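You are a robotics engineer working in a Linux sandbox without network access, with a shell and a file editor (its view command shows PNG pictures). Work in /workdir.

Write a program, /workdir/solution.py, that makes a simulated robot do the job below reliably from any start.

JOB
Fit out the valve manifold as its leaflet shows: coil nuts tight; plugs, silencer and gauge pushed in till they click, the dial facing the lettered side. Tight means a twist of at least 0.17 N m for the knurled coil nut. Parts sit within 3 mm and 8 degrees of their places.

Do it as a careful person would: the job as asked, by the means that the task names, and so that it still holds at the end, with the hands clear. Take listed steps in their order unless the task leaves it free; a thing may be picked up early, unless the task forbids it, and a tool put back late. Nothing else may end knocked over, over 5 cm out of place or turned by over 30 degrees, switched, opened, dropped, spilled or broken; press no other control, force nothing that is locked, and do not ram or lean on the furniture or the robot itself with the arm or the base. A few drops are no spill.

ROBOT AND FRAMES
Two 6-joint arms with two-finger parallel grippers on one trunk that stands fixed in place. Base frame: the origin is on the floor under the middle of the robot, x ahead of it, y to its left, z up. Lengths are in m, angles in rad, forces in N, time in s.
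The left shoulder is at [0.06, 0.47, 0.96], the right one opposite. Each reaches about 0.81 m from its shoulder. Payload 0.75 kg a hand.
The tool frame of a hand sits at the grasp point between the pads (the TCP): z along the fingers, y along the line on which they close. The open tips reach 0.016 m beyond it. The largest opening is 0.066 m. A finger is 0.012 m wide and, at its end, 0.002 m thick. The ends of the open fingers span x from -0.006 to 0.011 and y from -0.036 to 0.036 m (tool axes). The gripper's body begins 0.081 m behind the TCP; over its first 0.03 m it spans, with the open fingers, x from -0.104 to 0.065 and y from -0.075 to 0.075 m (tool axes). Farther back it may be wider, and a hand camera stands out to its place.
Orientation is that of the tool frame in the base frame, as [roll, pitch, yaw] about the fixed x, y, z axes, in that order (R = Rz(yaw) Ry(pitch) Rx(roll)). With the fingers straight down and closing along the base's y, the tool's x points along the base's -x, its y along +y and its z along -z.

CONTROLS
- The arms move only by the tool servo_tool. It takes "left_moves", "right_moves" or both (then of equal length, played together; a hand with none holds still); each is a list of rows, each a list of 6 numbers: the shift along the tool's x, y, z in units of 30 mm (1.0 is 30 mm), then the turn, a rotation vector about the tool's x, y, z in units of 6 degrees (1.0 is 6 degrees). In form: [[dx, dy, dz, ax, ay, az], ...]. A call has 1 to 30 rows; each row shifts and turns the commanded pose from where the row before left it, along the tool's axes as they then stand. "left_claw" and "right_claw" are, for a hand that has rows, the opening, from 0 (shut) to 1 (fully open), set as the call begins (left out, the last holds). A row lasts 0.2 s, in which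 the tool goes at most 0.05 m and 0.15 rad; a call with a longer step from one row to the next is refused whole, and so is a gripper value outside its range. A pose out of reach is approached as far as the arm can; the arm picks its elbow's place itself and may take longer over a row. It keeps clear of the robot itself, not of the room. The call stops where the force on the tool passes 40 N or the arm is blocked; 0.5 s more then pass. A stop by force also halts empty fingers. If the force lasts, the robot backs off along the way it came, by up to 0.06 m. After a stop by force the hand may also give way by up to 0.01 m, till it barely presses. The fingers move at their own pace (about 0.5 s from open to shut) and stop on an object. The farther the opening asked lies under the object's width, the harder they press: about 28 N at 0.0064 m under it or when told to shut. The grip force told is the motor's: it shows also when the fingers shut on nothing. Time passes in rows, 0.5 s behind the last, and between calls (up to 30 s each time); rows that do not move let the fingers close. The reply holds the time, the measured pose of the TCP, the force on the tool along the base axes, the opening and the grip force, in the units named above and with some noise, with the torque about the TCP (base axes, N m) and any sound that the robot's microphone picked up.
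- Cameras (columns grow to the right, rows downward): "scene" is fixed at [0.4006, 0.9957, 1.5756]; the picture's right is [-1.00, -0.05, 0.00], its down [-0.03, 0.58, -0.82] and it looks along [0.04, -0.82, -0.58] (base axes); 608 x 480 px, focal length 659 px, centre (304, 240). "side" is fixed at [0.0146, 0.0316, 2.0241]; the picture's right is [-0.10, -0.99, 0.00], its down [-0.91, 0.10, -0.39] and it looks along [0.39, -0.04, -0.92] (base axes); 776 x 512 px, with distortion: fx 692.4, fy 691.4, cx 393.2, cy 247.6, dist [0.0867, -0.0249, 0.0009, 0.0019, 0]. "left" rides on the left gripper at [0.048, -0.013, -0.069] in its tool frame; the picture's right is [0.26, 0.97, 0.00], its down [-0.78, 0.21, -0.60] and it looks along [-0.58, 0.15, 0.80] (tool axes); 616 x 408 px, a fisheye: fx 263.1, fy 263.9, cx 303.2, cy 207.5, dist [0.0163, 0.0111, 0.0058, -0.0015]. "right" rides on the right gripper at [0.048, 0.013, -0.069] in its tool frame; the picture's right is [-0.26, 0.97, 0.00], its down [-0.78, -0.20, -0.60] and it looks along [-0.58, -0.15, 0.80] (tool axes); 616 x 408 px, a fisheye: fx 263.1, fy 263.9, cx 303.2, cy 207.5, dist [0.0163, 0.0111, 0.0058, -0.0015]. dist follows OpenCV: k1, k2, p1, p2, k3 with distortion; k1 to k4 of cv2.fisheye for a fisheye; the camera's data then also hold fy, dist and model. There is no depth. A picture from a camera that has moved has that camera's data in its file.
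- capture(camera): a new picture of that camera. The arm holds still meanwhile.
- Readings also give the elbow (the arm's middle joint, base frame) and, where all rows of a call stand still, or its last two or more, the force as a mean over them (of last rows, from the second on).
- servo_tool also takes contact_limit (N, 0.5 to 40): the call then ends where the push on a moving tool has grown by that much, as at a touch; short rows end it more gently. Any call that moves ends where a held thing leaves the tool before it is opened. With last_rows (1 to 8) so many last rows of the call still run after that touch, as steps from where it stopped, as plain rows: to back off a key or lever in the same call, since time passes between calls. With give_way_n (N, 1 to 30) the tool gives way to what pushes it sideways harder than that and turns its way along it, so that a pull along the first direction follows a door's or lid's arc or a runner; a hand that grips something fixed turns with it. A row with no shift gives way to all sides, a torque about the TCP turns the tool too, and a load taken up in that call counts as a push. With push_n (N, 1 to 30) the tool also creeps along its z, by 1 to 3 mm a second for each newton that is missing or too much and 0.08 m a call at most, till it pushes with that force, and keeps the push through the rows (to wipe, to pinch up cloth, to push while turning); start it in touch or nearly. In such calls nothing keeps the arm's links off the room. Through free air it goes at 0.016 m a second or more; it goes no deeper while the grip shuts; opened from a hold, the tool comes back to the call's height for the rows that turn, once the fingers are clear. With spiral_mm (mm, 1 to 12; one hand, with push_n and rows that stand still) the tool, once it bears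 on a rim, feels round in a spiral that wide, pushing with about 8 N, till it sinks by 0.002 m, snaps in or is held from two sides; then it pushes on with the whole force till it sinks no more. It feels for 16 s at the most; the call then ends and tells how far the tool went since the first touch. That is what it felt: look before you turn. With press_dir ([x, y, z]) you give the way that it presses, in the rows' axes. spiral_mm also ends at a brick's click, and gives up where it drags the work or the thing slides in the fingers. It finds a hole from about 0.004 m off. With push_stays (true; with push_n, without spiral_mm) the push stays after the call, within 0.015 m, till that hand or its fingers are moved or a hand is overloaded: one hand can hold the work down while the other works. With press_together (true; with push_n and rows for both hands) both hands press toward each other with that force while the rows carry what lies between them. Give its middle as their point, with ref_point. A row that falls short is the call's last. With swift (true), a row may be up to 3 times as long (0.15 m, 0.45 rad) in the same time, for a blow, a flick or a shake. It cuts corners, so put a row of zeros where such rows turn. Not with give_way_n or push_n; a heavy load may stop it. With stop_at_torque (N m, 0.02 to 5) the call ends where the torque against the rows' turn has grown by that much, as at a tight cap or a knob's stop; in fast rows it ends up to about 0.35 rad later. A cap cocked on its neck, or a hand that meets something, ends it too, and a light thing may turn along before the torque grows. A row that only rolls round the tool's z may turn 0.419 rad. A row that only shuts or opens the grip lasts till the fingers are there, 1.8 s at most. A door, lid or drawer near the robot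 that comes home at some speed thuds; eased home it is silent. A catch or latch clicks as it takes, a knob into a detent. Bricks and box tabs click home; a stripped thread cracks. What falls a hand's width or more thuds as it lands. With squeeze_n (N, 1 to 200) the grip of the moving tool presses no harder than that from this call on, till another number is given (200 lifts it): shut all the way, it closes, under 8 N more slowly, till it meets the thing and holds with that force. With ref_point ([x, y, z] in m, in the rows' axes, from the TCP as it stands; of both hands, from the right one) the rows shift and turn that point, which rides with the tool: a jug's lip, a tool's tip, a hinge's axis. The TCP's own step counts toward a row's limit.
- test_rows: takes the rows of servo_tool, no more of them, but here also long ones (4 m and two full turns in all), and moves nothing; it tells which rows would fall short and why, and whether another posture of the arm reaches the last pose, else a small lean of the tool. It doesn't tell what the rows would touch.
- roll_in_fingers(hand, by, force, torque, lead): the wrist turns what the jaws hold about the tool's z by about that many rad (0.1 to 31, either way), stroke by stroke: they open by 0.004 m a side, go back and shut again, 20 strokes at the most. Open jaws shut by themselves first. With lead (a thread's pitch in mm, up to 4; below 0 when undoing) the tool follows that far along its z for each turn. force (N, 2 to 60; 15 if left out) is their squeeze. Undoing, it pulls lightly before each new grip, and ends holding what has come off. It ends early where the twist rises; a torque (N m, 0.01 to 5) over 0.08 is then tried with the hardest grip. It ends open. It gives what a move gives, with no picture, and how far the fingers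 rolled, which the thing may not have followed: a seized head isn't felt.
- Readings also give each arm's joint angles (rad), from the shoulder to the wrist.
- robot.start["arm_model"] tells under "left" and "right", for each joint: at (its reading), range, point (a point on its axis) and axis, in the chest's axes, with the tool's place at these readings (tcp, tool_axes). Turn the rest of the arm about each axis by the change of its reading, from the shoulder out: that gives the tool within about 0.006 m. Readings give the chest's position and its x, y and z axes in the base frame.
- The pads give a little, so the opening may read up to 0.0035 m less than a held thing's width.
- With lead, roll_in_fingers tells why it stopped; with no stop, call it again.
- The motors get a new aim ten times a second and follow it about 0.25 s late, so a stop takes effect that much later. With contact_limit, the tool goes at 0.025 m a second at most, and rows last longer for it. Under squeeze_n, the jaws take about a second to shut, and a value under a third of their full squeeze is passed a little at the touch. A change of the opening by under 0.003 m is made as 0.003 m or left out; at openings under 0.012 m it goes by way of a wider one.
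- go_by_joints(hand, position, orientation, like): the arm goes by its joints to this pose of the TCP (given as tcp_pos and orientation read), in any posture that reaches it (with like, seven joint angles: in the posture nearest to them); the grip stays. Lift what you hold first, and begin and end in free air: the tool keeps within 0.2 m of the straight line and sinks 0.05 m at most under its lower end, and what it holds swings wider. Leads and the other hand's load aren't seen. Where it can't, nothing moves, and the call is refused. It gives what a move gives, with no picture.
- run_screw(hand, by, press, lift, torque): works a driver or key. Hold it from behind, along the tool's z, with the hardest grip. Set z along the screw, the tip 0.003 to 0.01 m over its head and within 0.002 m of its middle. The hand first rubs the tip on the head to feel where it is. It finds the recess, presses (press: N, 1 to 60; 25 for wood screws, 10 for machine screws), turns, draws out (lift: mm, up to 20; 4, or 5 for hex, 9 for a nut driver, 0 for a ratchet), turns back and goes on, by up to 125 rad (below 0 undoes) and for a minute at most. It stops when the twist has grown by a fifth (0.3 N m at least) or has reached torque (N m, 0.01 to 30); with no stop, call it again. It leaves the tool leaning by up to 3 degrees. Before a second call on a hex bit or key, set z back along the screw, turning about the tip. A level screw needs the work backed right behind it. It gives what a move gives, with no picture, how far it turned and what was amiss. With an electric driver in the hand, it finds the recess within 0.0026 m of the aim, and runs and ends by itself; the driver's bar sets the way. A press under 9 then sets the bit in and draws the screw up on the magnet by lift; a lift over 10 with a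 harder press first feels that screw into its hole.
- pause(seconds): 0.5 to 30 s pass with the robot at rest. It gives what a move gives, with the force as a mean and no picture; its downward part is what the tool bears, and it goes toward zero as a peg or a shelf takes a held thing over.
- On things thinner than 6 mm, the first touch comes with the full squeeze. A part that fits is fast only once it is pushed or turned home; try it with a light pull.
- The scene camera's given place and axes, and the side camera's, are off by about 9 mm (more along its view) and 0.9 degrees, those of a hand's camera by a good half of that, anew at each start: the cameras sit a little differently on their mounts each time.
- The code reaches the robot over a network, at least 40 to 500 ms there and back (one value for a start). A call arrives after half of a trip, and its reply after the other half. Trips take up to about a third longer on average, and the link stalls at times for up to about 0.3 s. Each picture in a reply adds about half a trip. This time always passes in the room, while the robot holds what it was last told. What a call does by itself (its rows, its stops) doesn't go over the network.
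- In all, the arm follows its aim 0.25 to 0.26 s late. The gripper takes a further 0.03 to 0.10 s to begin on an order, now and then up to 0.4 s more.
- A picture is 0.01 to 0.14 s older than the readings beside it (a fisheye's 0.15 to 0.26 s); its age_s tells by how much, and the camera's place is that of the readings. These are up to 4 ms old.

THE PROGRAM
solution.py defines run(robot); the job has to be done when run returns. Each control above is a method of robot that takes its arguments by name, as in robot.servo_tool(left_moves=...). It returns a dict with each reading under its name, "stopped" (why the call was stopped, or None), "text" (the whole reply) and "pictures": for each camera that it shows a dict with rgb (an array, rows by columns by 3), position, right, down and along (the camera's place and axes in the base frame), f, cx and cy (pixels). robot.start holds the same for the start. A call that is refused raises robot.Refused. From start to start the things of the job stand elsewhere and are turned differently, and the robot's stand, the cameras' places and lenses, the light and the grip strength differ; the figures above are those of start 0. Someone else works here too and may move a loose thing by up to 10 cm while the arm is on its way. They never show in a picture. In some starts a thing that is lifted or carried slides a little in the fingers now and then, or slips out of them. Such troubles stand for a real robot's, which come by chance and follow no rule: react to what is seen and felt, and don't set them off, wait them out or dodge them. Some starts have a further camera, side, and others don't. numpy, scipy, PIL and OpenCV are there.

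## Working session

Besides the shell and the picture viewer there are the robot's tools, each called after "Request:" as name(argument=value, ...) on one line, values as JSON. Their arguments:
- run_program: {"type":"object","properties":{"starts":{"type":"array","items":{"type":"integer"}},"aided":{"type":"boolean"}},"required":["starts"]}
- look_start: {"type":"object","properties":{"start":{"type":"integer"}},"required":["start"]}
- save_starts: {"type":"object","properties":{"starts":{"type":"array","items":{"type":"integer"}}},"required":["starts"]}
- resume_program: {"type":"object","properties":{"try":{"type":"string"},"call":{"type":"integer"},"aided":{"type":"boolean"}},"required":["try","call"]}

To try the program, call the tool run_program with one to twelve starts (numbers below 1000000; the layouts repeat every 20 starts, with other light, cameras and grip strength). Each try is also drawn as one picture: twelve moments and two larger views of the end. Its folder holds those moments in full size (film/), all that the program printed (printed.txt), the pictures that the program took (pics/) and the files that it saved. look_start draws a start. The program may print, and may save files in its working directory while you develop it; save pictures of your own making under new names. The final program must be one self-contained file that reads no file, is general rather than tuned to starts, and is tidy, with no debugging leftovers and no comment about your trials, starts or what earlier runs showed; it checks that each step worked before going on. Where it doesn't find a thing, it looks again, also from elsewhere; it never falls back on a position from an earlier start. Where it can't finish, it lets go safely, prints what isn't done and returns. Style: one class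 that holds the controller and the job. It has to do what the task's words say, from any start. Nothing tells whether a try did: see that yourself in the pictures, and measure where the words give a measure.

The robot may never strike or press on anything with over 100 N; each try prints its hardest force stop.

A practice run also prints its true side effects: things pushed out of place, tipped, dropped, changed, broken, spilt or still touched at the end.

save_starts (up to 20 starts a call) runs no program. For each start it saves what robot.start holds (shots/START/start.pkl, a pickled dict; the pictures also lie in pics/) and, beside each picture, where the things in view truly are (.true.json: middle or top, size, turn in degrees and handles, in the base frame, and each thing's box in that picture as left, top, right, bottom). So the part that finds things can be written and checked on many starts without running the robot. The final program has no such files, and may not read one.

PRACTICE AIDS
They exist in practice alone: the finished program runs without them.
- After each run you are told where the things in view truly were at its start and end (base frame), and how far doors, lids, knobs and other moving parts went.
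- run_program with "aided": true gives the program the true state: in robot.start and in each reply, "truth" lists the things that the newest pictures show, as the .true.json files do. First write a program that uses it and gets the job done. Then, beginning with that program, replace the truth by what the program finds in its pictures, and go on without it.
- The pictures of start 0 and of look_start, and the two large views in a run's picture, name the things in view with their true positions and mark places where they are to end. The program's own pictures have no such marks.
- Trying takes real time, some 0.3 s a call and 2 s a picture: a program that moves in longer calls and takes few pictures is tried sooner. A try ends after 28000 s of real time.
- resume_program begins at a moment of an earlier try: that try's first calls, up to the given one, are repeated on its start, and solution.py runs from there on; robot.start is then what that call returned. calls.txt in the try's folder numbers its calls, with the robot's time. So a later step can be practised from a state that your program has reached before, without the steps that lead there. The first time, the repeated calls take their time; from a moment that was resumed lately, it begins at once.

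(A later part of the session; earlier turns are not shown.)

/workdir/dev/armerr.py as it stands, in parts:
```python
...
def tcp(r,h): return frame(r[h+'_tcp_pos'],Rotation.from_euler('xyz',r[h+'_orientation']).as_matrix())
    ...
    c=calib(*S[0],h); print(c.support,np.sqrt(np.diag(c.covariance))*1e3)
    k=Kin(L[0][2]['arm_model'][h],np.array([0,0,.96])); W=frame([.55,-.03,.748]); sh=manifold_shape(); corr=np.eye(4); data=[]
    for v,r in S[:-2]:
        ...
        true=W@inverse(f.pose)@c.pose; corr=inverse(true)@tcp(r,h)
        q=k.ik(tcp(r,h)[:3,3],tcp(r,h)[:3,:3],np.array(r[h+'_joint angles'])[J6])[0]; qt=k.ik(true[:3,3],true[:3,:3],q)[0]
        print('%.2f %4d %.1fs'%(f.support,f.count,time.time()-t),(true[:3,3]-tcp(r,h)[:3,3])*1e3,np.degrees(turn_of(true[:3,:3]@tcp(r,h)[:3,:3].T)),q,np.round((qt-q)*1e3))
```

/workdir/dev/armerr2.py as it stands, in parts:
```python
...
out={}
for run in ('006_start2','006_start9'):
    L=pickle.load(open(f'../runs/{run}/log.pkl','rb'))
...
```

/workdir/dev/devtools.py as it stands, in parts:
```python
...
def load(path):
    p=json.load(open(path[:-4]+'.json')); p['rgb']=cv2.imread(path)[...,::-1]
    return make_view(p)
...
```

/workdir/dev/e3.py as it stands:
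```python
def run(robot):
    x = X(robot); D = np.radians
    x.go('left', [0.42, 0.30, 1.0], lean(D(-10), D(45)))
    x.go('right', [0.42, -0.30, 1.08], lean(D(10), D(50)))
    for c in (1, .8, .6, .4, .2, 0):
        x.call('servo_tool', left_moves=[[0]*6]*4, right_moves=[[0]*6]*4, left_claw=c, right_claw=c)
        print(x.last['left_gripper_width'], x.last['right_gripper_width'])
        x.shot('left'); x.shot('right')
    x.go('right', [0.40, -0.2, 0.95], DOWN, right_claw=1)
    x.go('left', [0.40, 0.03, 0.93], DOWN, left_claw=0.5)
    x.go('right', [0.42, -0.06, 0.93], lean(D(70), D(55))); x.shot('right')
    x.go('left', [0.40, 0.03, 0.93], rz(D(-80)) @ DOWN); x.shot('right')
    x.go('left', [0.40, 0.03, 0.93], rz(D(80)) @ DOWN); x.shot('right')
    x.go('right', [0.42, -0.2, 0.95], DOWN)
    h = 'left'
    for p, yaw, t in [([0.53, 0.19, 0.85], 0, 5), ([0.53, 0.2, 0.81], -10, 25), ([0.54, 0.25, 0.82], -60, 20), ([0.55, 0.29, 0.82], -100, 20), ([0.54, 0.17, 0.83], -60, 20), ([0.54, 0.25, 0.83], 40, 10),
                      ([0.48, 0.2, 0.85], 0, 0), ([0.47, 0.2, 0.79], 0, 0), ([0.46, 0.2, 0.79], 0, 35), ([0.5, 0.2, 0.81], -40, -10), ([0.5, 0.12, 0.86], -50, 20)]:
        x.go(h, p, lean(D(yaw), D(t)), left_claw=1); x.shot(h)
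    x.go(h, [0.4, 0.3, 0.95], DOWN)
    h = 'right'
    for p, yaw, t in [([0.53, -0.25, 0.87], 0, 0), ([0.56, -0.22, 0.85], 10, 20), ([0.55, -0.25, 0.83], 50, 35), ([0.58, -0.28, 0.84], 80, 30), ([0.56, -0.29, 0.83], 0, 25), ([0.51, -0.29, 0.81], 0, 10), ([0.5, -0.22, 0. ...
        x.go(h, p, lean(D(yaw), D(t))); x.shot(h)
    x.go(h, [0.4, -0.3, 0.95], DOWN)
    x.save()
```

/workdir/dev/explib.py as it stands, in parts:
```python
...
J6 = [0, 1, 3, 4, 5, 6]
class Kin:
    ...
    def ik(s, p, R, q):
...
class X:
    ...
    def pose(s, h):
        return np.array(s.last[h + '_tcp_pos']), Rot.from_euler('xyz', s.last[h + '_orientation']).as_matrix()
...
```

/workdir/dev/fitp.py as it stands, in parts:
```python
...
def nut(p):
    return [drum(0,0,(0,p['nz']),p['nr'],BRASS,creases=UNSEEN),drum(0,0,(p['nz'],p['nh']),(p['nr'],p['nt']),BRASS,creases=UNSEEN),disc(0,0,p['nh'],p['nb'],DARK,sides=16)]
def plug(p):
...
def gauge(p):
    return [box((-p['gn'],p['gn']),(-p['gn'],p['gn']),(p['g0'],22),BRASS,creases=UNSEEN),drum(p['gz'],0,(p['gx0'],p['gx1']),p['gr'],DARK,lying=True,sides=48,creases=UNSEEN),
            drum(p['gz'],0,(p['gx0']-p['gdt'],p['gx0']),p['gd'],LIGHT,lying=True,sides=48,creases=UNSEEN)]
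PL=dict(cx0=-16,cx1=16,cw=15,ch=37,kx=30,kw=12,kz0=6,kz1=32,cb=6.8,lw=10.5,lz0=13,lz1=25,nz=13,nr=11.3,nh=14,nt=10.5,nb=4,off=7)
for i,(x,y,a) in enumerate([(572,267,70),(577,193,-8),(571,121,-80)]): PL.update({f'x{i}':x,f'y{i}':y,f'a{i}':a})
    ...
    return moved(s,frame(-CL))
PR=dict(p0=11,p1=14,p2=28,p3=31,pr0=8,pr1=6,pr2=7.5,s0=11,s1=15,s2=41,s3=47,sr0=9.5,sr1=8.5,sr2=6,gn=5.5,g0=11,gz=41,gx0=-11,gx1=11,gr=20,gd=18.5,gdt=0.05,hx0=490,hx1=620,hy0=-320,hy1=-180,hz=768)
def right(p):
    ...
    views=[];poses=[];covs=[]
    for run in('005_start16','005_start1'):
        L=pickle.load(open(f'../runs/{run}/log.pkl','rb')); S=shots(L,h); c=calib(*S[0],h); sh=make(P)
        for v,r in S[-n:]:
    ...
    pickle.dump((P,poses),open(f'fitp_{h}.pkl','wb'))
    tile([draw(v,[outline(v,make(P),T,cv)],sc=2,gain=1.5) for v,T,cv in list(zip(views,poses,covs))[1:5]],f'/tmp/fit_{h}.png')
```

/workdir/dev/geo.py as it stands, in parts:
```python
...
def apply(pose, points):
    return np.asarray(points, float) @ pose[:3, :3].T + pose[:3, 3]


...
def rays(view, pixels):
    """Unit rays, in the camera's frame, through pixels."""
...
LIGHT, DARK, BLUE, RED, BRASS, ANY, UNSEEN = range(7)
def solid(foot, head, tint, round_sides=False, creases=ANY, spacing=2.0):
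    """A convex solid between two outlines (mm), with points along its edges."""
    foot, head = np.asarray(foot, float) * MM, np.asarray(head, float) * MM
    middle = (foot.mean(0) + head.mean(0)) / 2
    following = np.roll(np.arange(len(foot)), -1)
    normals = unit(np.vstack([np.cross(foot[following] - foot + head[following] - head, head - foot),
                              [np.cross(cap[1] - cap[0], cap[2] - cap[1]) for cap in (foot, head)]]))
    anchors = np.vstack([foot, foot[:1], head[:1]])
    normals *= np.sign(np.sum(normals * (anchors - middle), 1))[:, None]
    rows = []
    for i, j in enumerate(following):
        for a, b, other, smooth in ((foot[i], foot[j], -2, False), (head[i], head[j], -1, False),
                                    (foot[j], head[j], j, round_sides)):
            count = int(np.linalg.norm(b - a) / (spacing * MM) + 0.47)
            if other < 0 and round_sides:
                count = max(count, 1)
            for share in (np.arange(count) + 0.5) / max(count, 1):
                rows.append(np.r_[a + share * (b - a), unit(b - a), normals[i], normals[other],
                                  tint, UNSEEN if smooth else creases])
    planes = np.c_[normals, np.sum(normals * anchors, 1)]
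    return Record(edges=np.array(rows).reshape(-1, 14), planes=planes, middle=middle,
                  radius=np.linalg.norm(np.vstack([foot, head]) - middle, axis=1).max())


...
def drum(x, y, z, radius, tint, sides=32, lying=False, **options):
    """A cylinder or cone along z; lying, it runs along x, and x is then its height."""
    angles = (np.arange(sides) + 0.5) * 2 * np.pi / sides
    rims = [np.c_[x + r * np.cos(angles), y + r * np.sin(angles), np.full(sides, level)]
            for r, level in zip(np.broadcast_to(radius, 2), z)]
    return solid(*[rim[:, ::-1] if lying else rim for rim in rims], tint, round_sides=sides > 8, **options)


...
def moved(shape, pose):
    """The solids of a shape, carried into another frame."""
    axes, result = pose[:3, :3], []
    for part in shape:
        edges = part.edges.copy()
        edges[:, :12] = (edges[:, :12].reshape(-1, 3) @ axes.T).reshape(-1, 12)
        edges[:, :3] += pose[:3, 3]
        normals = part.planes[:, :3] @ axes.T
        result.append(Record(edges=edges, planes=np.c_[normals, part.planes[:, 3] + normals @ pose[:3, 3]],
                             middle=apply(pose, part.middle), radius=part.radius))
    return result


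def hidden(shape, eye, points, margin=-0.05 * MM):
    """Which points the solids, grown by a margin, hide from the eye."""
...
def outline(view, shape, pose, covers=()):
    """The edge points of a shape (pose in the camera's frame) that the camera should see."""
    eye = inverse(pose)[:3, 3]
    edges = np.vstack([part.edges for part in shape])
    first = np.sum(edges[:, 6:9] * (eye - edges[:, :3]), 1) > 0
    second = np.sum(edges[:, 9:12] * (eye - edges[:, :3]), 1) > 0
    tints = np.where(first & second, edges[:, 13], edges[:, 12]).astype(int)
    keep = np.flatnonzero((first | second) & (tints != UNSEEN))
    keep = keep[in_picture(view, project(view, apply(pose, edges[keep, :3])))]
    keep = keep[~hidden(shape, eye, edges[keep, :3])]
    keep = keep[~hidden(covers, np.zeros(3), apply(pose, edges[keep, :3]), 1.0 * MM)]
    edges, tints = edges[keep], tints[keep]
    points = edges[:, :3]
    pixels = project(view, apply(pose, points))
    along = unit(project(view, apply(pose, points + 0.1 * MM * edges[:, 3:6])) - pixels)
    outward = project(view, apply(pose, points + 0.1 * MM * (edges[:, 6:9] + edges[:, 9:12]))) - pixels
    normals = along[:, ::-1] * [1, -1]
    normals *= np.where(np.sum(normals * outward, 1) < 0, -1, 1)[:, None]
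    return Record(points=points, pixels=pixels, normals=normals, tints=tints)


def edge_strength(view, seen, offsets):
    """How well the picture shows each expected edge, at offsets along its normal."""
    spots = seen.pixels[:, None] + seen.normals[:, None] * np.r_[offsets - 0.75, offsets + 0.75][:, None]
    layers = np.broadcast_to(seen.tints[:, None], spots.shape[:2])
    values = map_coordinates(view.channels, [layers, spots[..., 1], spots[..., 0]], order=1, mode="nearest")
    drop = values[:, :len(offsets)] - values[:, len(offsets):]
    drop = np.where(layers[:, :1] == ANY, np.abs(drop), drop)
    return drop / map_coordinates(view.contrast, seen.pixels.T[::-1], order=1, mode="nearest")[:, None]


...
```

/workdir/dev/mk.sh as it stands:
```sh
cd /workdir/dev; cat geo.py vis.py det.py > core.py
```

View /tmp/fit_left.png

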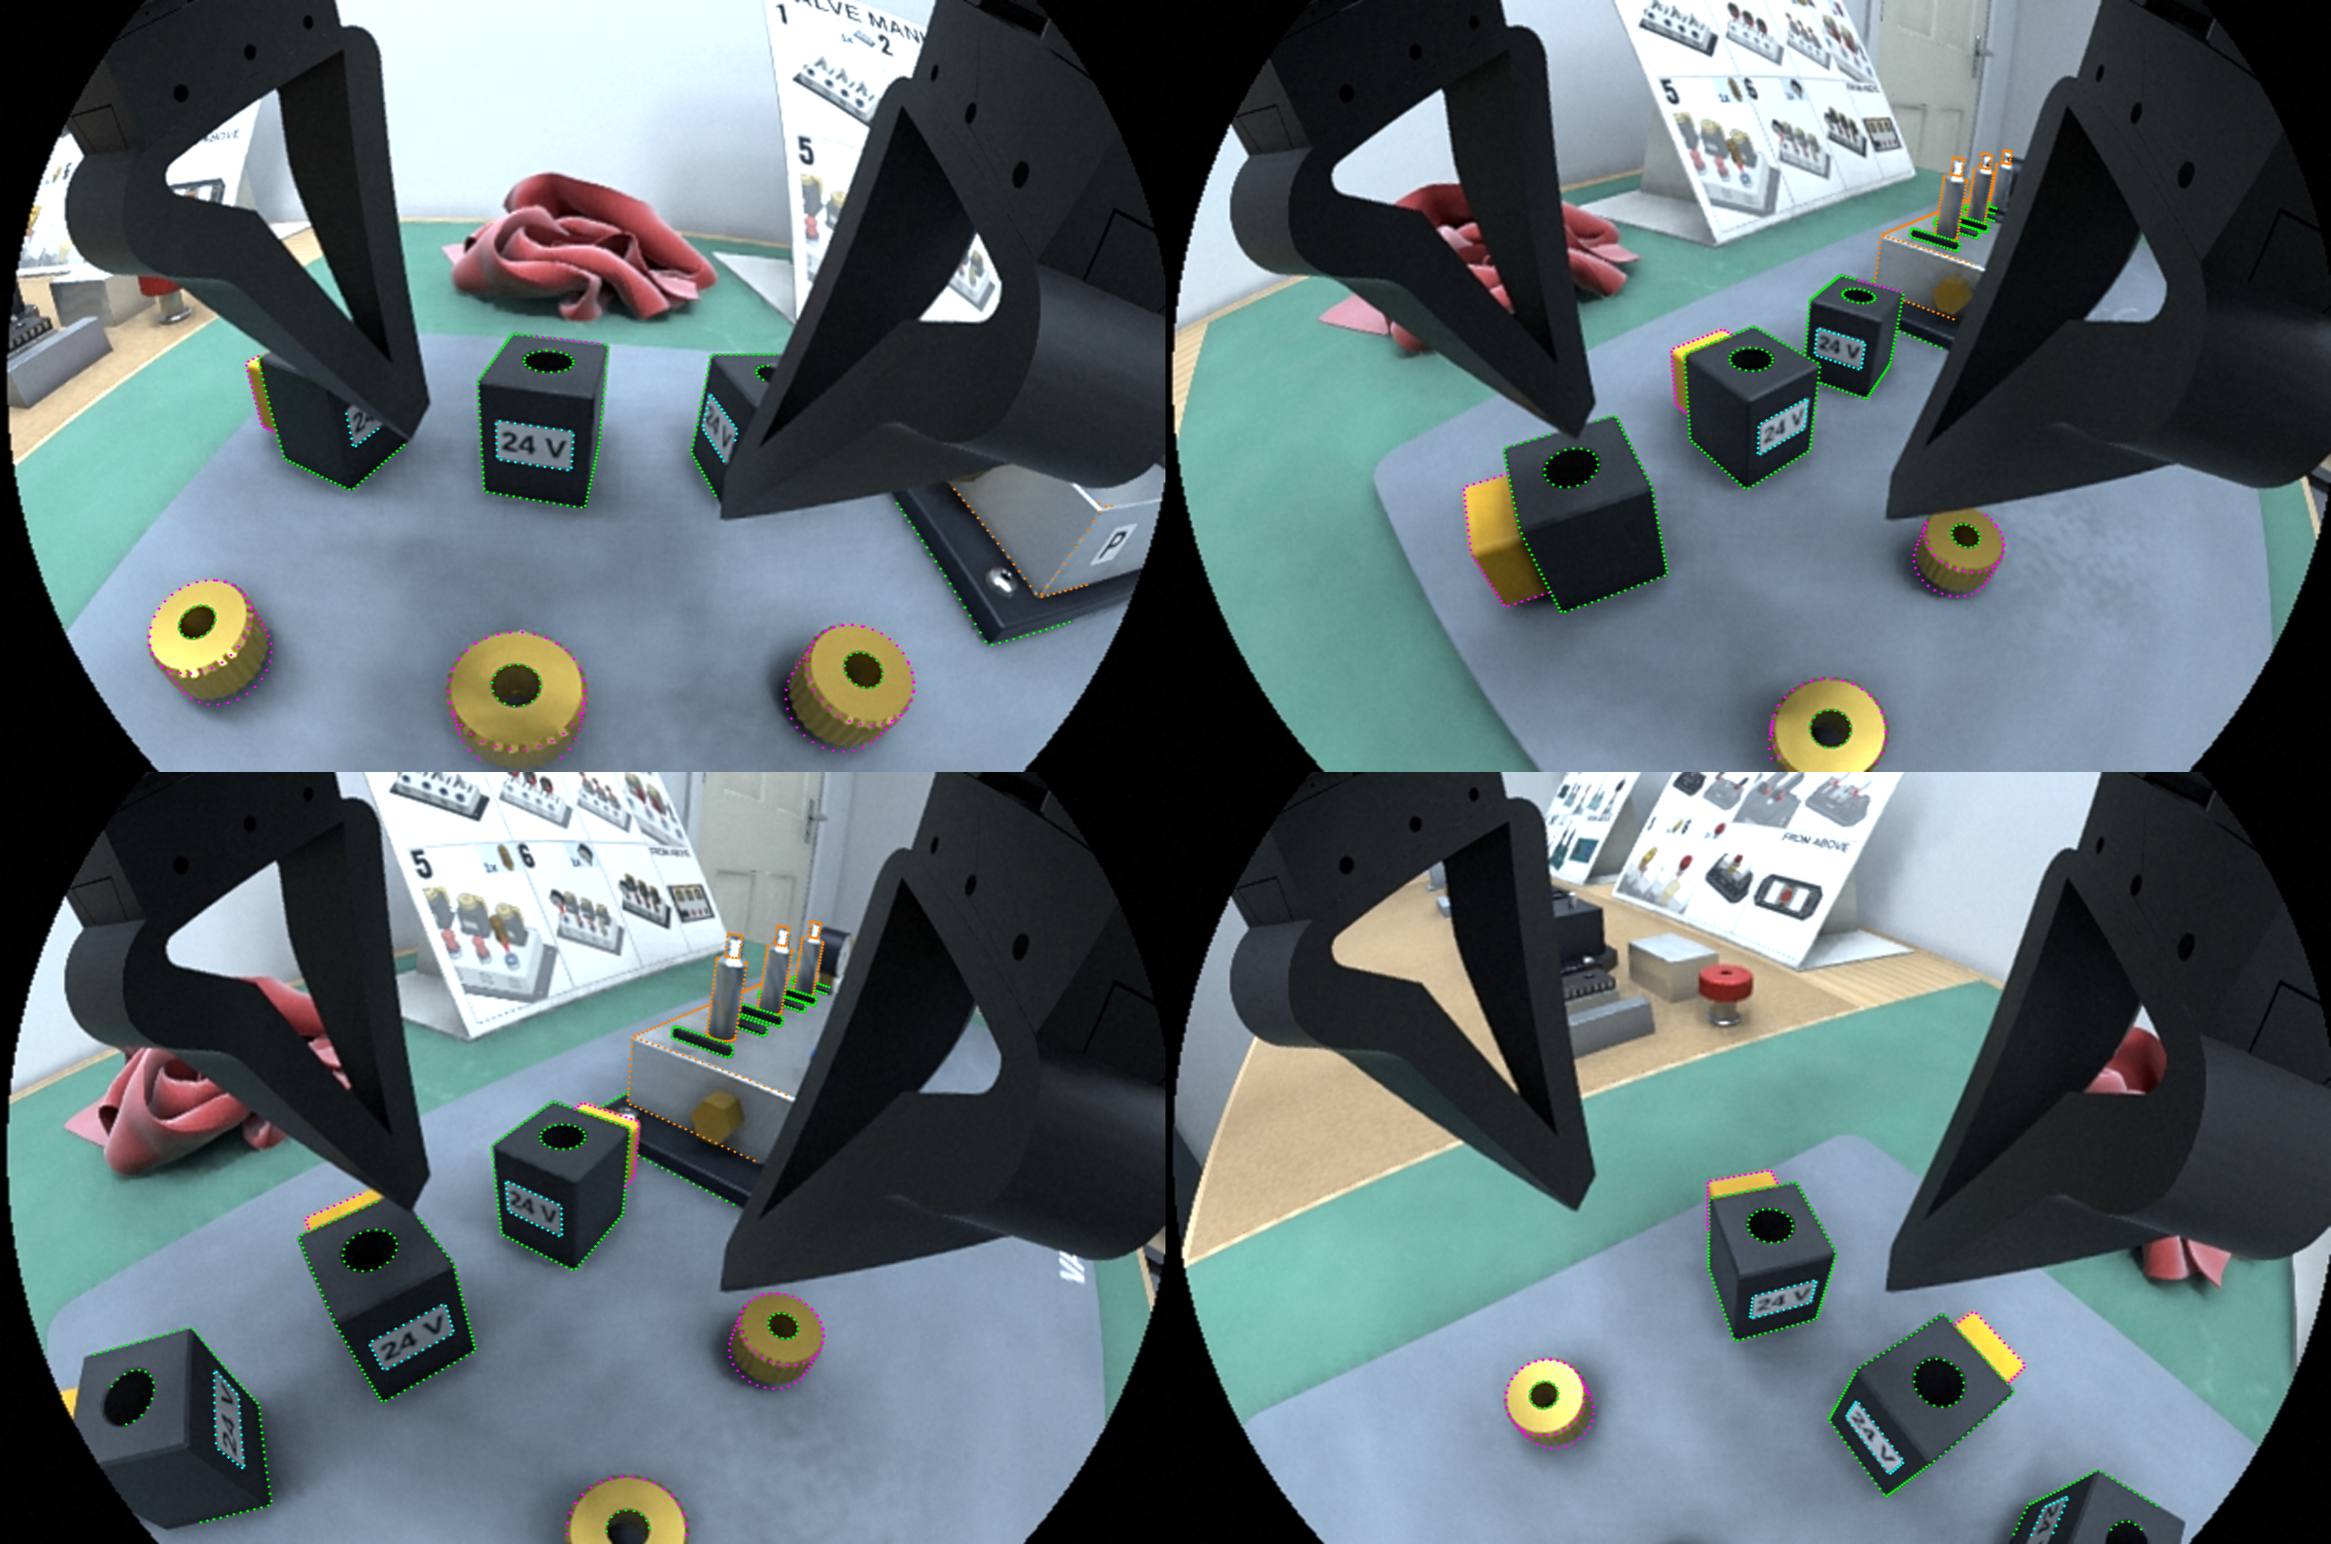

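View /tmp/fit_right.png

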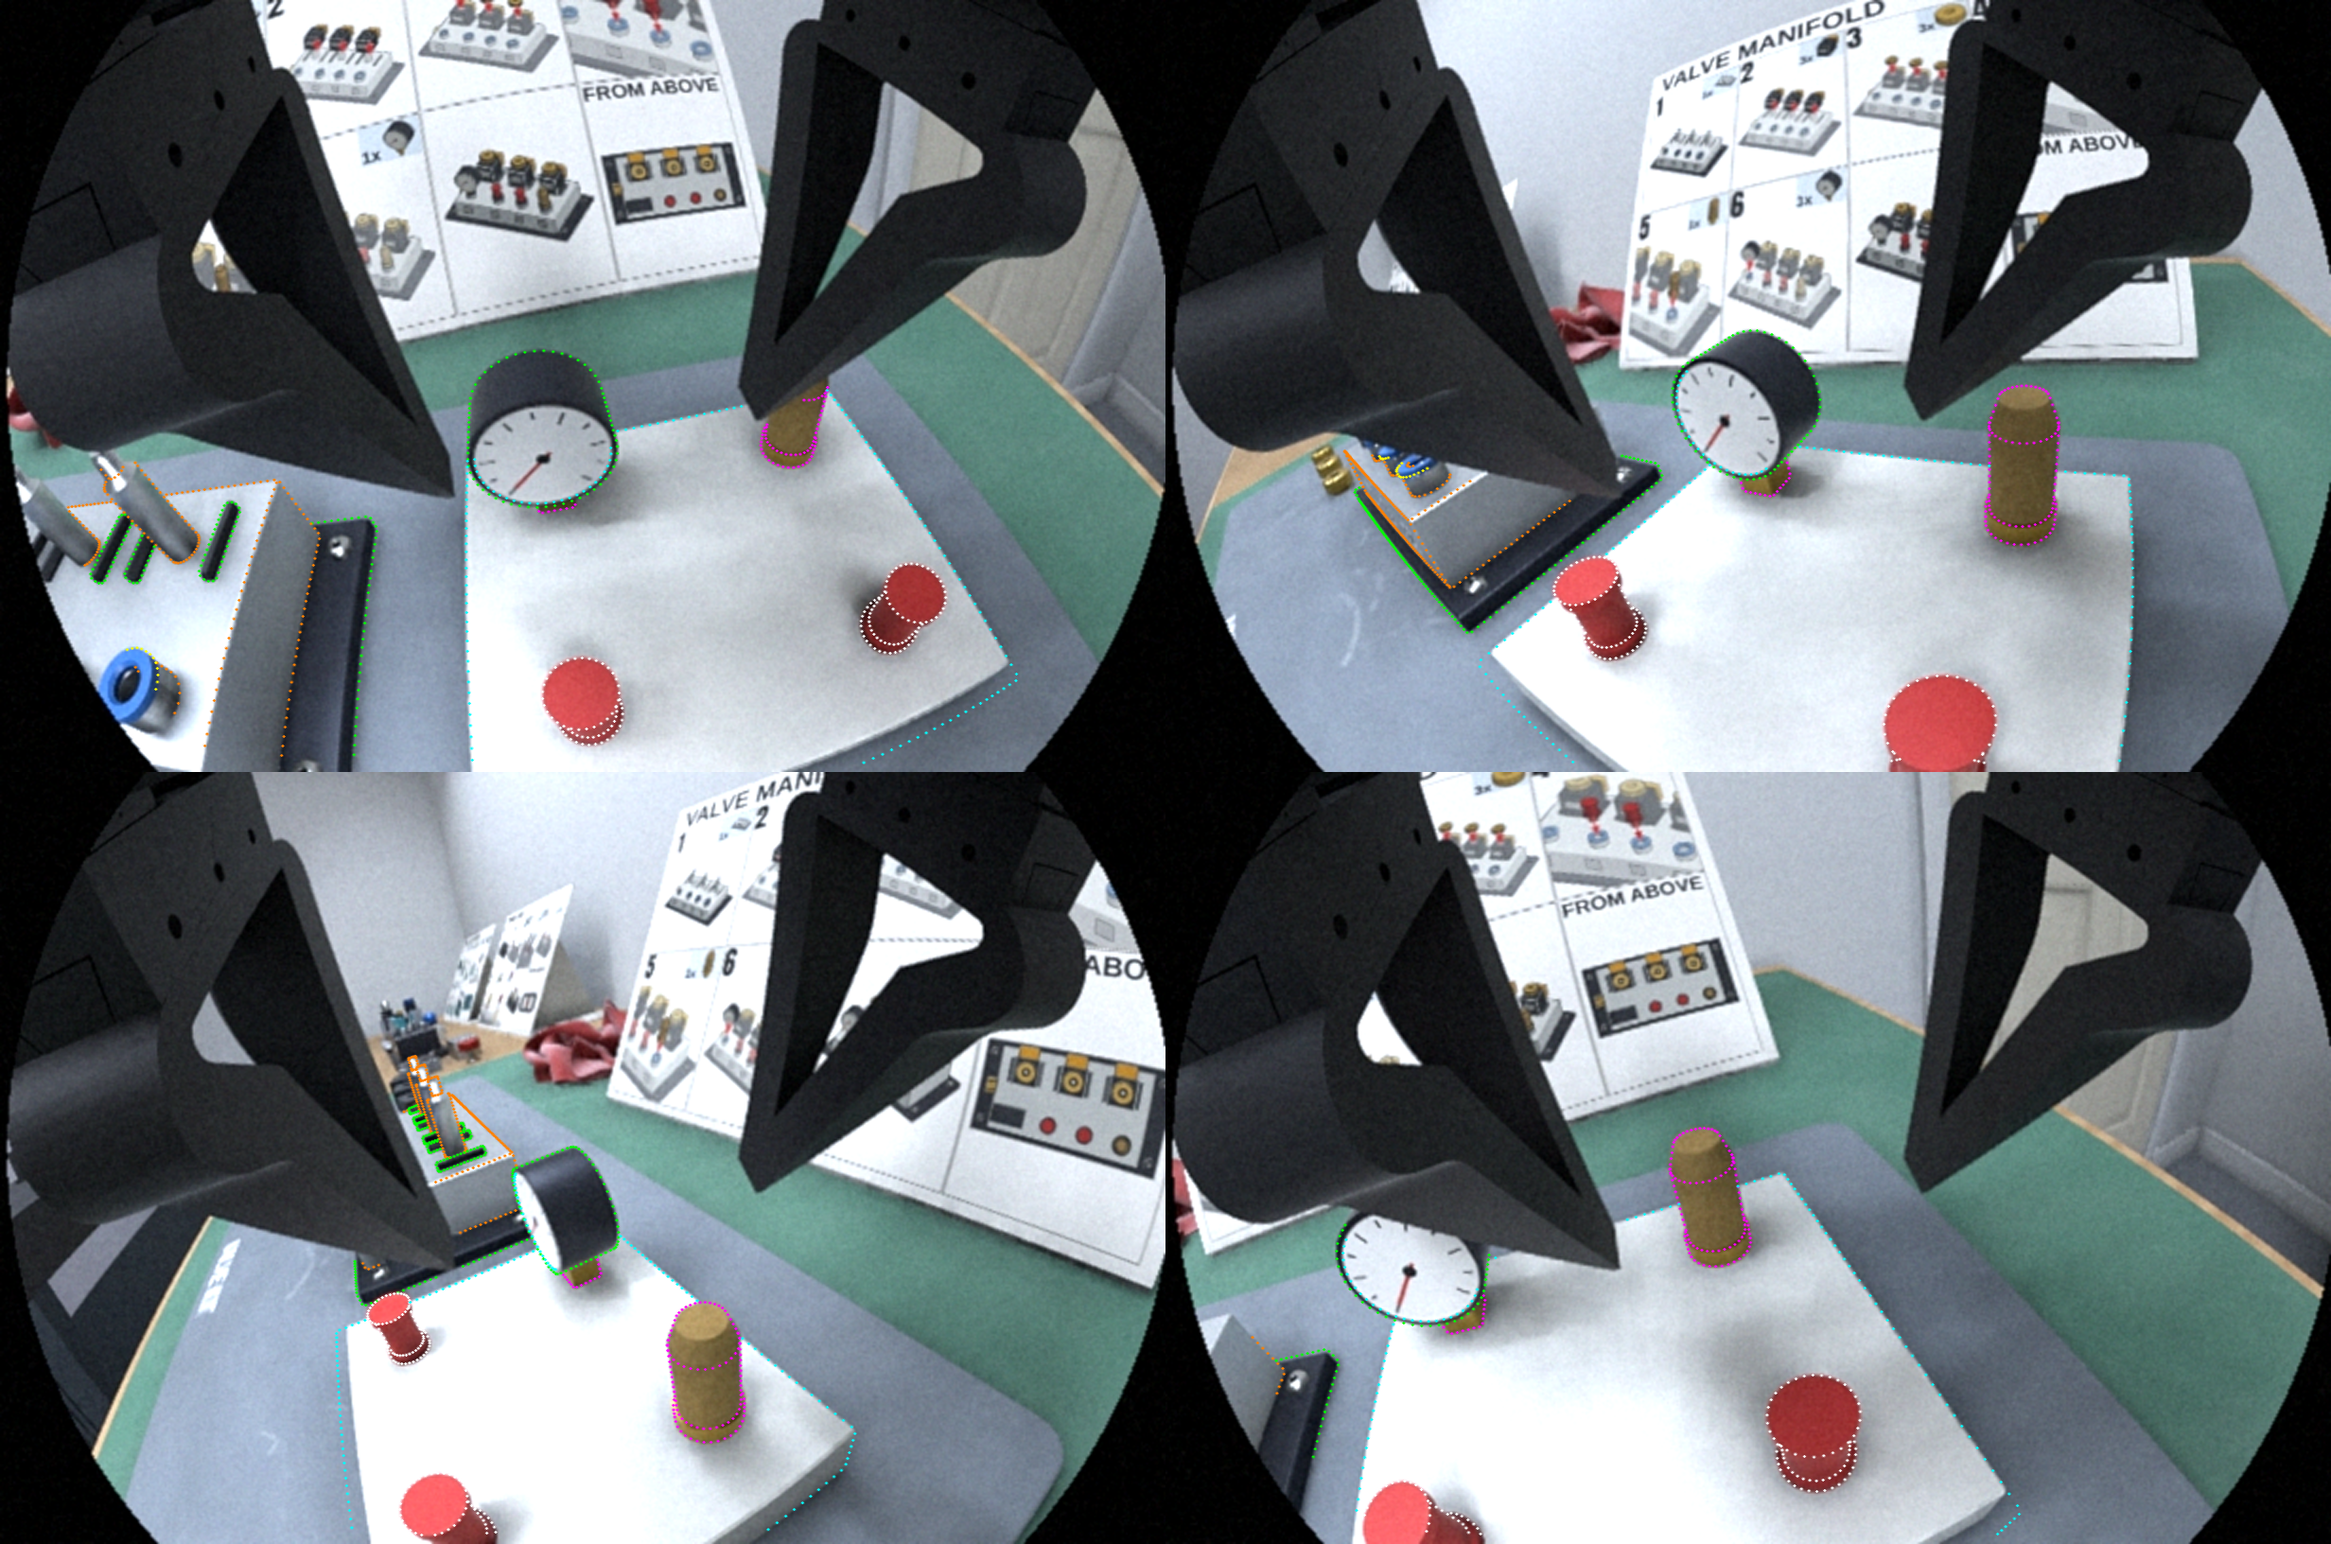

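```bash
cd /workdir/dev; cat > a5.py <<'E'
from armerr import *
import matplotlib; matplotlib.use('Agg'); import matplotlib.pyplot as plt
fig,ax=plt.subplots(2,3,figsize=(16,9))
for run,col in (('006_start2','r'),('006_start9','b'),('005_start16','g'),('005_start1','k')):
    L=pickle.load(open(f'../runs/{run}/log.pkl','rb'))
    for h in('left','right'):
        k=Kin(L[0][2]['arm_model'][h],np.array([0,0,.96])); prev=None; rows=[]
        for n,kw,o,qc in L[1:]:
            if n!='servo_tool' or h+'_moves' not in kw: continue
            T=tcp(o,h); q=k.ik(T[:3,3],T[:3,:3],np.array(o[h+'_joint angles'])[J6])[0]
            if prev is not None: rows.append(np.r_[q-prev,qc[h]-q,np.hypot(*(T[:2,3]-k.pt[0,:2]))])
            prev=q
        R=np.array(rows)
        for j in range(6):
            for s,m in((1,'^'),(-1,'v')):
                w=R[:,j]*s>0.02
                ax.flat[j].plot(R[w,12],R[w,6+j]*1e3,m,c=col,mfc=col if s>0 else 'none'); ax.flat[j].set_ylim(-60,30) if j==1 else ax.flat[j].set_ylim(-25,25); ax.flat[j].grid(True)
plt.tight_layout(); plt.savefig('/tmp/p.png',dpi=80)
E
python3 a5.py
```

```text
Traceback (most recent call last):
  File "/workdir/dev/a5.py", line 2, in <module>
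    import matplotlib; matplotlib.use('Agg'); import matplotlib.pyplot as plt
    ^^^^^^^^^^^^^^^^^
ModuleNotFoundError: No module named 'matplotlib'
```

```bash
cd /workdir/dev; cat > a5.py <<'E'
from armerr import *
np.set_printoptions(precision=1)
for run in ('006_start2','006_start9','005_start16','005_start1'):
    L=pickle.load(open(f'../runs/{run}/log.pkl','rb'))
    for h in('left','right'):
        k=Kin(L[0][2]['arm_model'][h],np.array([0,0,.96])); prev=None; rows=[]
        for n,kw,o,qc in L[1:]:
            if n!='servo_tool' or h+'_moves' not in kw: continue
            T=tcp(o,h); q=k.ik(T[:3,3],T[:3,:3],np.array(o[h+'_joint angles'])[J6])[0]
            if prev is not None: rows.append(np.r_[q-prev,qc[h]-q,np.hypot(*(T[:2,3]-k.pt[0,:2]))])
            prev=q
        R=np.array(rows); print(run,h,end=' ')
        for j in range(6):
            for s in(1,-1):
                w=R[:,j]*s>0.02; print('%5.1f(%3.1f)'%(np.median(R[w,6+j])*1e3,R[w,6+j].std()*1e3),end=' ' if s>0 else '| ')
        print()
        if run[:3]=='006':
          for s in (1,-1):
            w=R[:,1]*s>0.02; o=np.argsort(R[w,12]); print('    ',s,' '.join('%d:%.0f'%(a*1e3,b*1e3) for a,b in R[w][o][:,[12,7]]))
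E
python3 a5.py
```

```text
006_start2 left   2.8(1.2)  -1.8(1.7)|  10.4(2.8) -34.2(6.2)|  12.9(3.6)  -4.4(8.5)|   1.8(4.0)  -2.0(2.0)|  -0.3(6.3)  -8.0(4.5)|   2.9(3.0)  -4.9(3.7)| 
     1 523:6 524:10 524:8 530:14 544:6 558:6 563:13 595:11 614:12 614:10
     -1 318:-16 493:-30 499:-34 506:-37 506:-28 516:-38 525:-31 528:-34 532:-33 534:-28 553:-35 562:-37 572:-38 586:-44
006_start2 right   3.6(1.9)  -0.4(3.1)|   7.7(4.2) -30.0(7.3)|   8.5(6.6)  -5.8(6.3)|  -0.6(3.8)  -6.6(3.4)|   0.6(5.1)  -4.8(5.8)|   7.5(3.2)  -2.1(5.0)| 
     1 455:13 480:13 499:13 515:8 530:7 538:15 538:7 553:6 557:12 572:7 581:10 582:4 585:3 588:8 614:0
     -1 317:-19 447:-26 458:-29 473:-26 487:-30 491:-30 507:-23 517:-42 526:-36 545:-36 547:-43
006_start9 left   4.8(1.4)  -1.6(2.4)|   5.6(6.5) -35.8(8.3)|   7.8(6.9)  -0.7(11.4)|  -3.6(3.6)  -8.9(2.7)|  -0.4(7.6)  -7.8(7.0)|   7.0(3.3)  -2.9(4.5)| 
     1 522:7 522:12 525:5 531:7 545:6 558:6 564:6 596:-7 615:-1 617:-10
     -1 314:-12 492:-33 498:-36 504:-32 507:-36 515:-31 524:-30 527:-40 532:-41 533:-30 552:-38 561:-38 572:-50 585:-44
006_start9 right   5.6(1.5)   1.7(3.0)|   8.1(4.6) -32.8(6.3)|   6.2(3.4)  -8.8(8.8)|  -6.4(4.2) -13.5(3.8)|   1.6(5.7)  -4.6(6.0)|  10.6(3.1)  -0.9(4.4)| 
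     1 454:11 480:13 500:11 514:8 530:10 538:15 538:5 553:7 555:11 573:1 581:2 582:0 584:6 588:0 613:9
     -1 316:-15 446:-24 458:-28 474:-28 486:-33 491:-34 507:-28 515:-33 526:-35 546:-36 547:-39
005_start16 left   3.4(2.8)  -2.4(2.0)|   9.5(2.6) -25.1(15.3)|   9.3(8.6) -10.2(8.8)|   0.4(5.7)  -8.4(10.9)|   3.6(6.9)  -7.6(7.6)|  10.1(10.2)  -3.0(8.1)| 
005_start16 right   2.7(3.0)  -1.3(2.4)|  14.2(4.5) -17.0(2.7)|   8.8(10.0) -15.5(6.4)|  -4.5(11.0) -16.5(11.7)|   4.8(3.4)  -1.4(8.0)|   9.1(9.4)   4.2(9.4)| 
005_start1 left   4.2(1.6)  -3.9(1.7)|   6.5(2.7) -24.7(14.8)|  10.8(7.5)  -6.4(3.8)|  -1.8(4.8) -13.7(11.2)|   2.0(4.1) -11.8(3.1)|   9.6(7.0)  -6.3(2.6)| 
005_start1 right   1.3(1.5)  -2.1(1.2)|  12.2(2.9) -25.1(2.8)|  10.4(8.8) -14.3(2.5)|  -4.9(9.2) -15.3(13.3)|   6.7(2.4)  -1.2(8.4)|   6.9(8.3)   0.7(5.5)| 
```

```bash
cd /workdir/dev; python3 - <<'E'
s=open('geo.py').read()
s=s.replace('''    return Record(edges=np.array(rows).reshape(-1, 14), planes=planes, middle=middle,
''','''    return Record(edges=np.array(rows).reshape(-1, 14), planes=planes, middle=middle, tint=tint,
''')
s=s.replace('''middle=apply(pose, part.middle), radius=part.radius))''','''middle=apply(pose, part.middle), radius=part.radius, tint=part.tint))''')
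old=s[s.index('    normals *= np.where(np.sum(normals * outward'):s.index('def edge_strength')]
new='''    normals *= np.where(np.sum(normals * outward, 1) < 0, -1, 1)[:, None]
    distinct = np.ones(len(points), bool)
    for tint in (RED, BRASS):
        own = np.flatnonzero(tints == tint)
        if len(own):
            beyond = eye + 2 * rays(view, pixels[own] + 1.5 * normals[own]) @ pose[:3, :3]
            distinct[own] = ~hidden([part for part in shape if part.tint == tint], eye, beyond)
    return Record(points=points[distinct], pixels=pixels[distinct], normals=normals[distinct], tints=tints[distinct])


'''
s=s.replace(old,new); open('geo.py','w').write(s)
s=open('fitp.py').read()
s=s.replace("drum(0,0,(0,p['nz']),p['nr'],BRASS,creases=UNSEEN),","drum(0,0,(0,p['nz0']),p['nr0'],BRASS,creases=UNSEEN),drum(0,0,(p['nz0'],p['nz']),p['nr'],BRASS,creases=UNSEEN),").replace("nz=13,nr=11.3,nh=14,nt=10.5","nz0=2,nr0=8,nz=12.5,nr=11.8,nh=13.3,nt=11").replace("gdt=0.05,hx0=490","hx0=495").replace("p['gdt']","0.05").replace("hz=768","hz=767.5").replace("ch=37","ch=36").replace("kz1=32","kz1=30")
s=s.replace("sc=2,gain=1.5)","sc=1.5,gain=1.5)")
open('fitp.py','w').write(s)
E
sh mk.sh; python3 fitp.py
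```

```text
0.82 0.77 0.71 0.31 0.81 0.88 0.91 0.96 0.31 0.79 0.78 0.74 0.56 0.55 0.61 0.59 0.39 0.51 0.51 0.22 0.49 0.57 
[[0.3159 0.2647 0.3355 0.338  0.2858 0.2338 0.2277 0.2664 0.3448]
 [0.9145 0.9509 0.8249 0.8837 0.9898 0.9502 0.9945 0.9453 0.8462]]
{'cx0': -15.81, 'cx1': 15.63, 'cw': 14.72, 'ch': 36.07, 'kx': 29.28, 'kw': 11.43, 'kz0': 6.32, 'kz1': 30.14, 'cb': 6.83, 'lw': 10.2, 'lz0': 12.52, 'lz1': 24.98, 'nz0': 2.93, 'nr0': 8.0, 'nz': 12.33, 'nr': 12.0, 'nh': 13.31, 'nt': 11.27, 'nb': 4.3, 'x0': 572.29, 'y0': 266.68, 'a0': 70.33, 'x1': 576.95, 'y1': 192.95, 'a1': -8.24, 'x2': 571.19, 'y2': 121.12, 'a2': -80.22}
0.78 0.80 0.81 0.70 0.86 0.86 0.79 0.83 0.82 0.81 0.79 0.70 0.81 0.81 0.79 0.81 
[[0.3465 0.3254 0.3282 0.335  0.2608 0.2136 0.3042 0.3878 0.3196 0.3417 0.3359 0.3232 0.2625 0.2197 0.3349 0.3017]
 [0.8841 0.9446 0.9508 0.8418 0.9554 0.9788 0.902  0.9384 0.9035 0.9279 0.9409 0.8475 0.9351 0.9678 0.8938 0.9168]]
{'p0': 10.91, 'p1': 13.89, 'p2': 28.38, 'p3': 30.65, 'pr0': 7.77, 'pr1': 6.4, 'pr2': 7.86, 's0': 10.63, 's1': 16.61, 's2': 39.4, 's3': 46.35, 'sr0': 9.28, 'sr1': 8.37, 'sr2': 5.97, 'gn': 5.73, 'g0': 10.94, 'gz': 40.28, 'gx0': -11.09, 'gx1': 10.38, 'gr': 19.87, 'gd': 18.2, 'hx0': 495.23, 'hx1': 614.7, 'hy0': -319.79, 'hy1': -180.27, 'hz': 767.17}
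```

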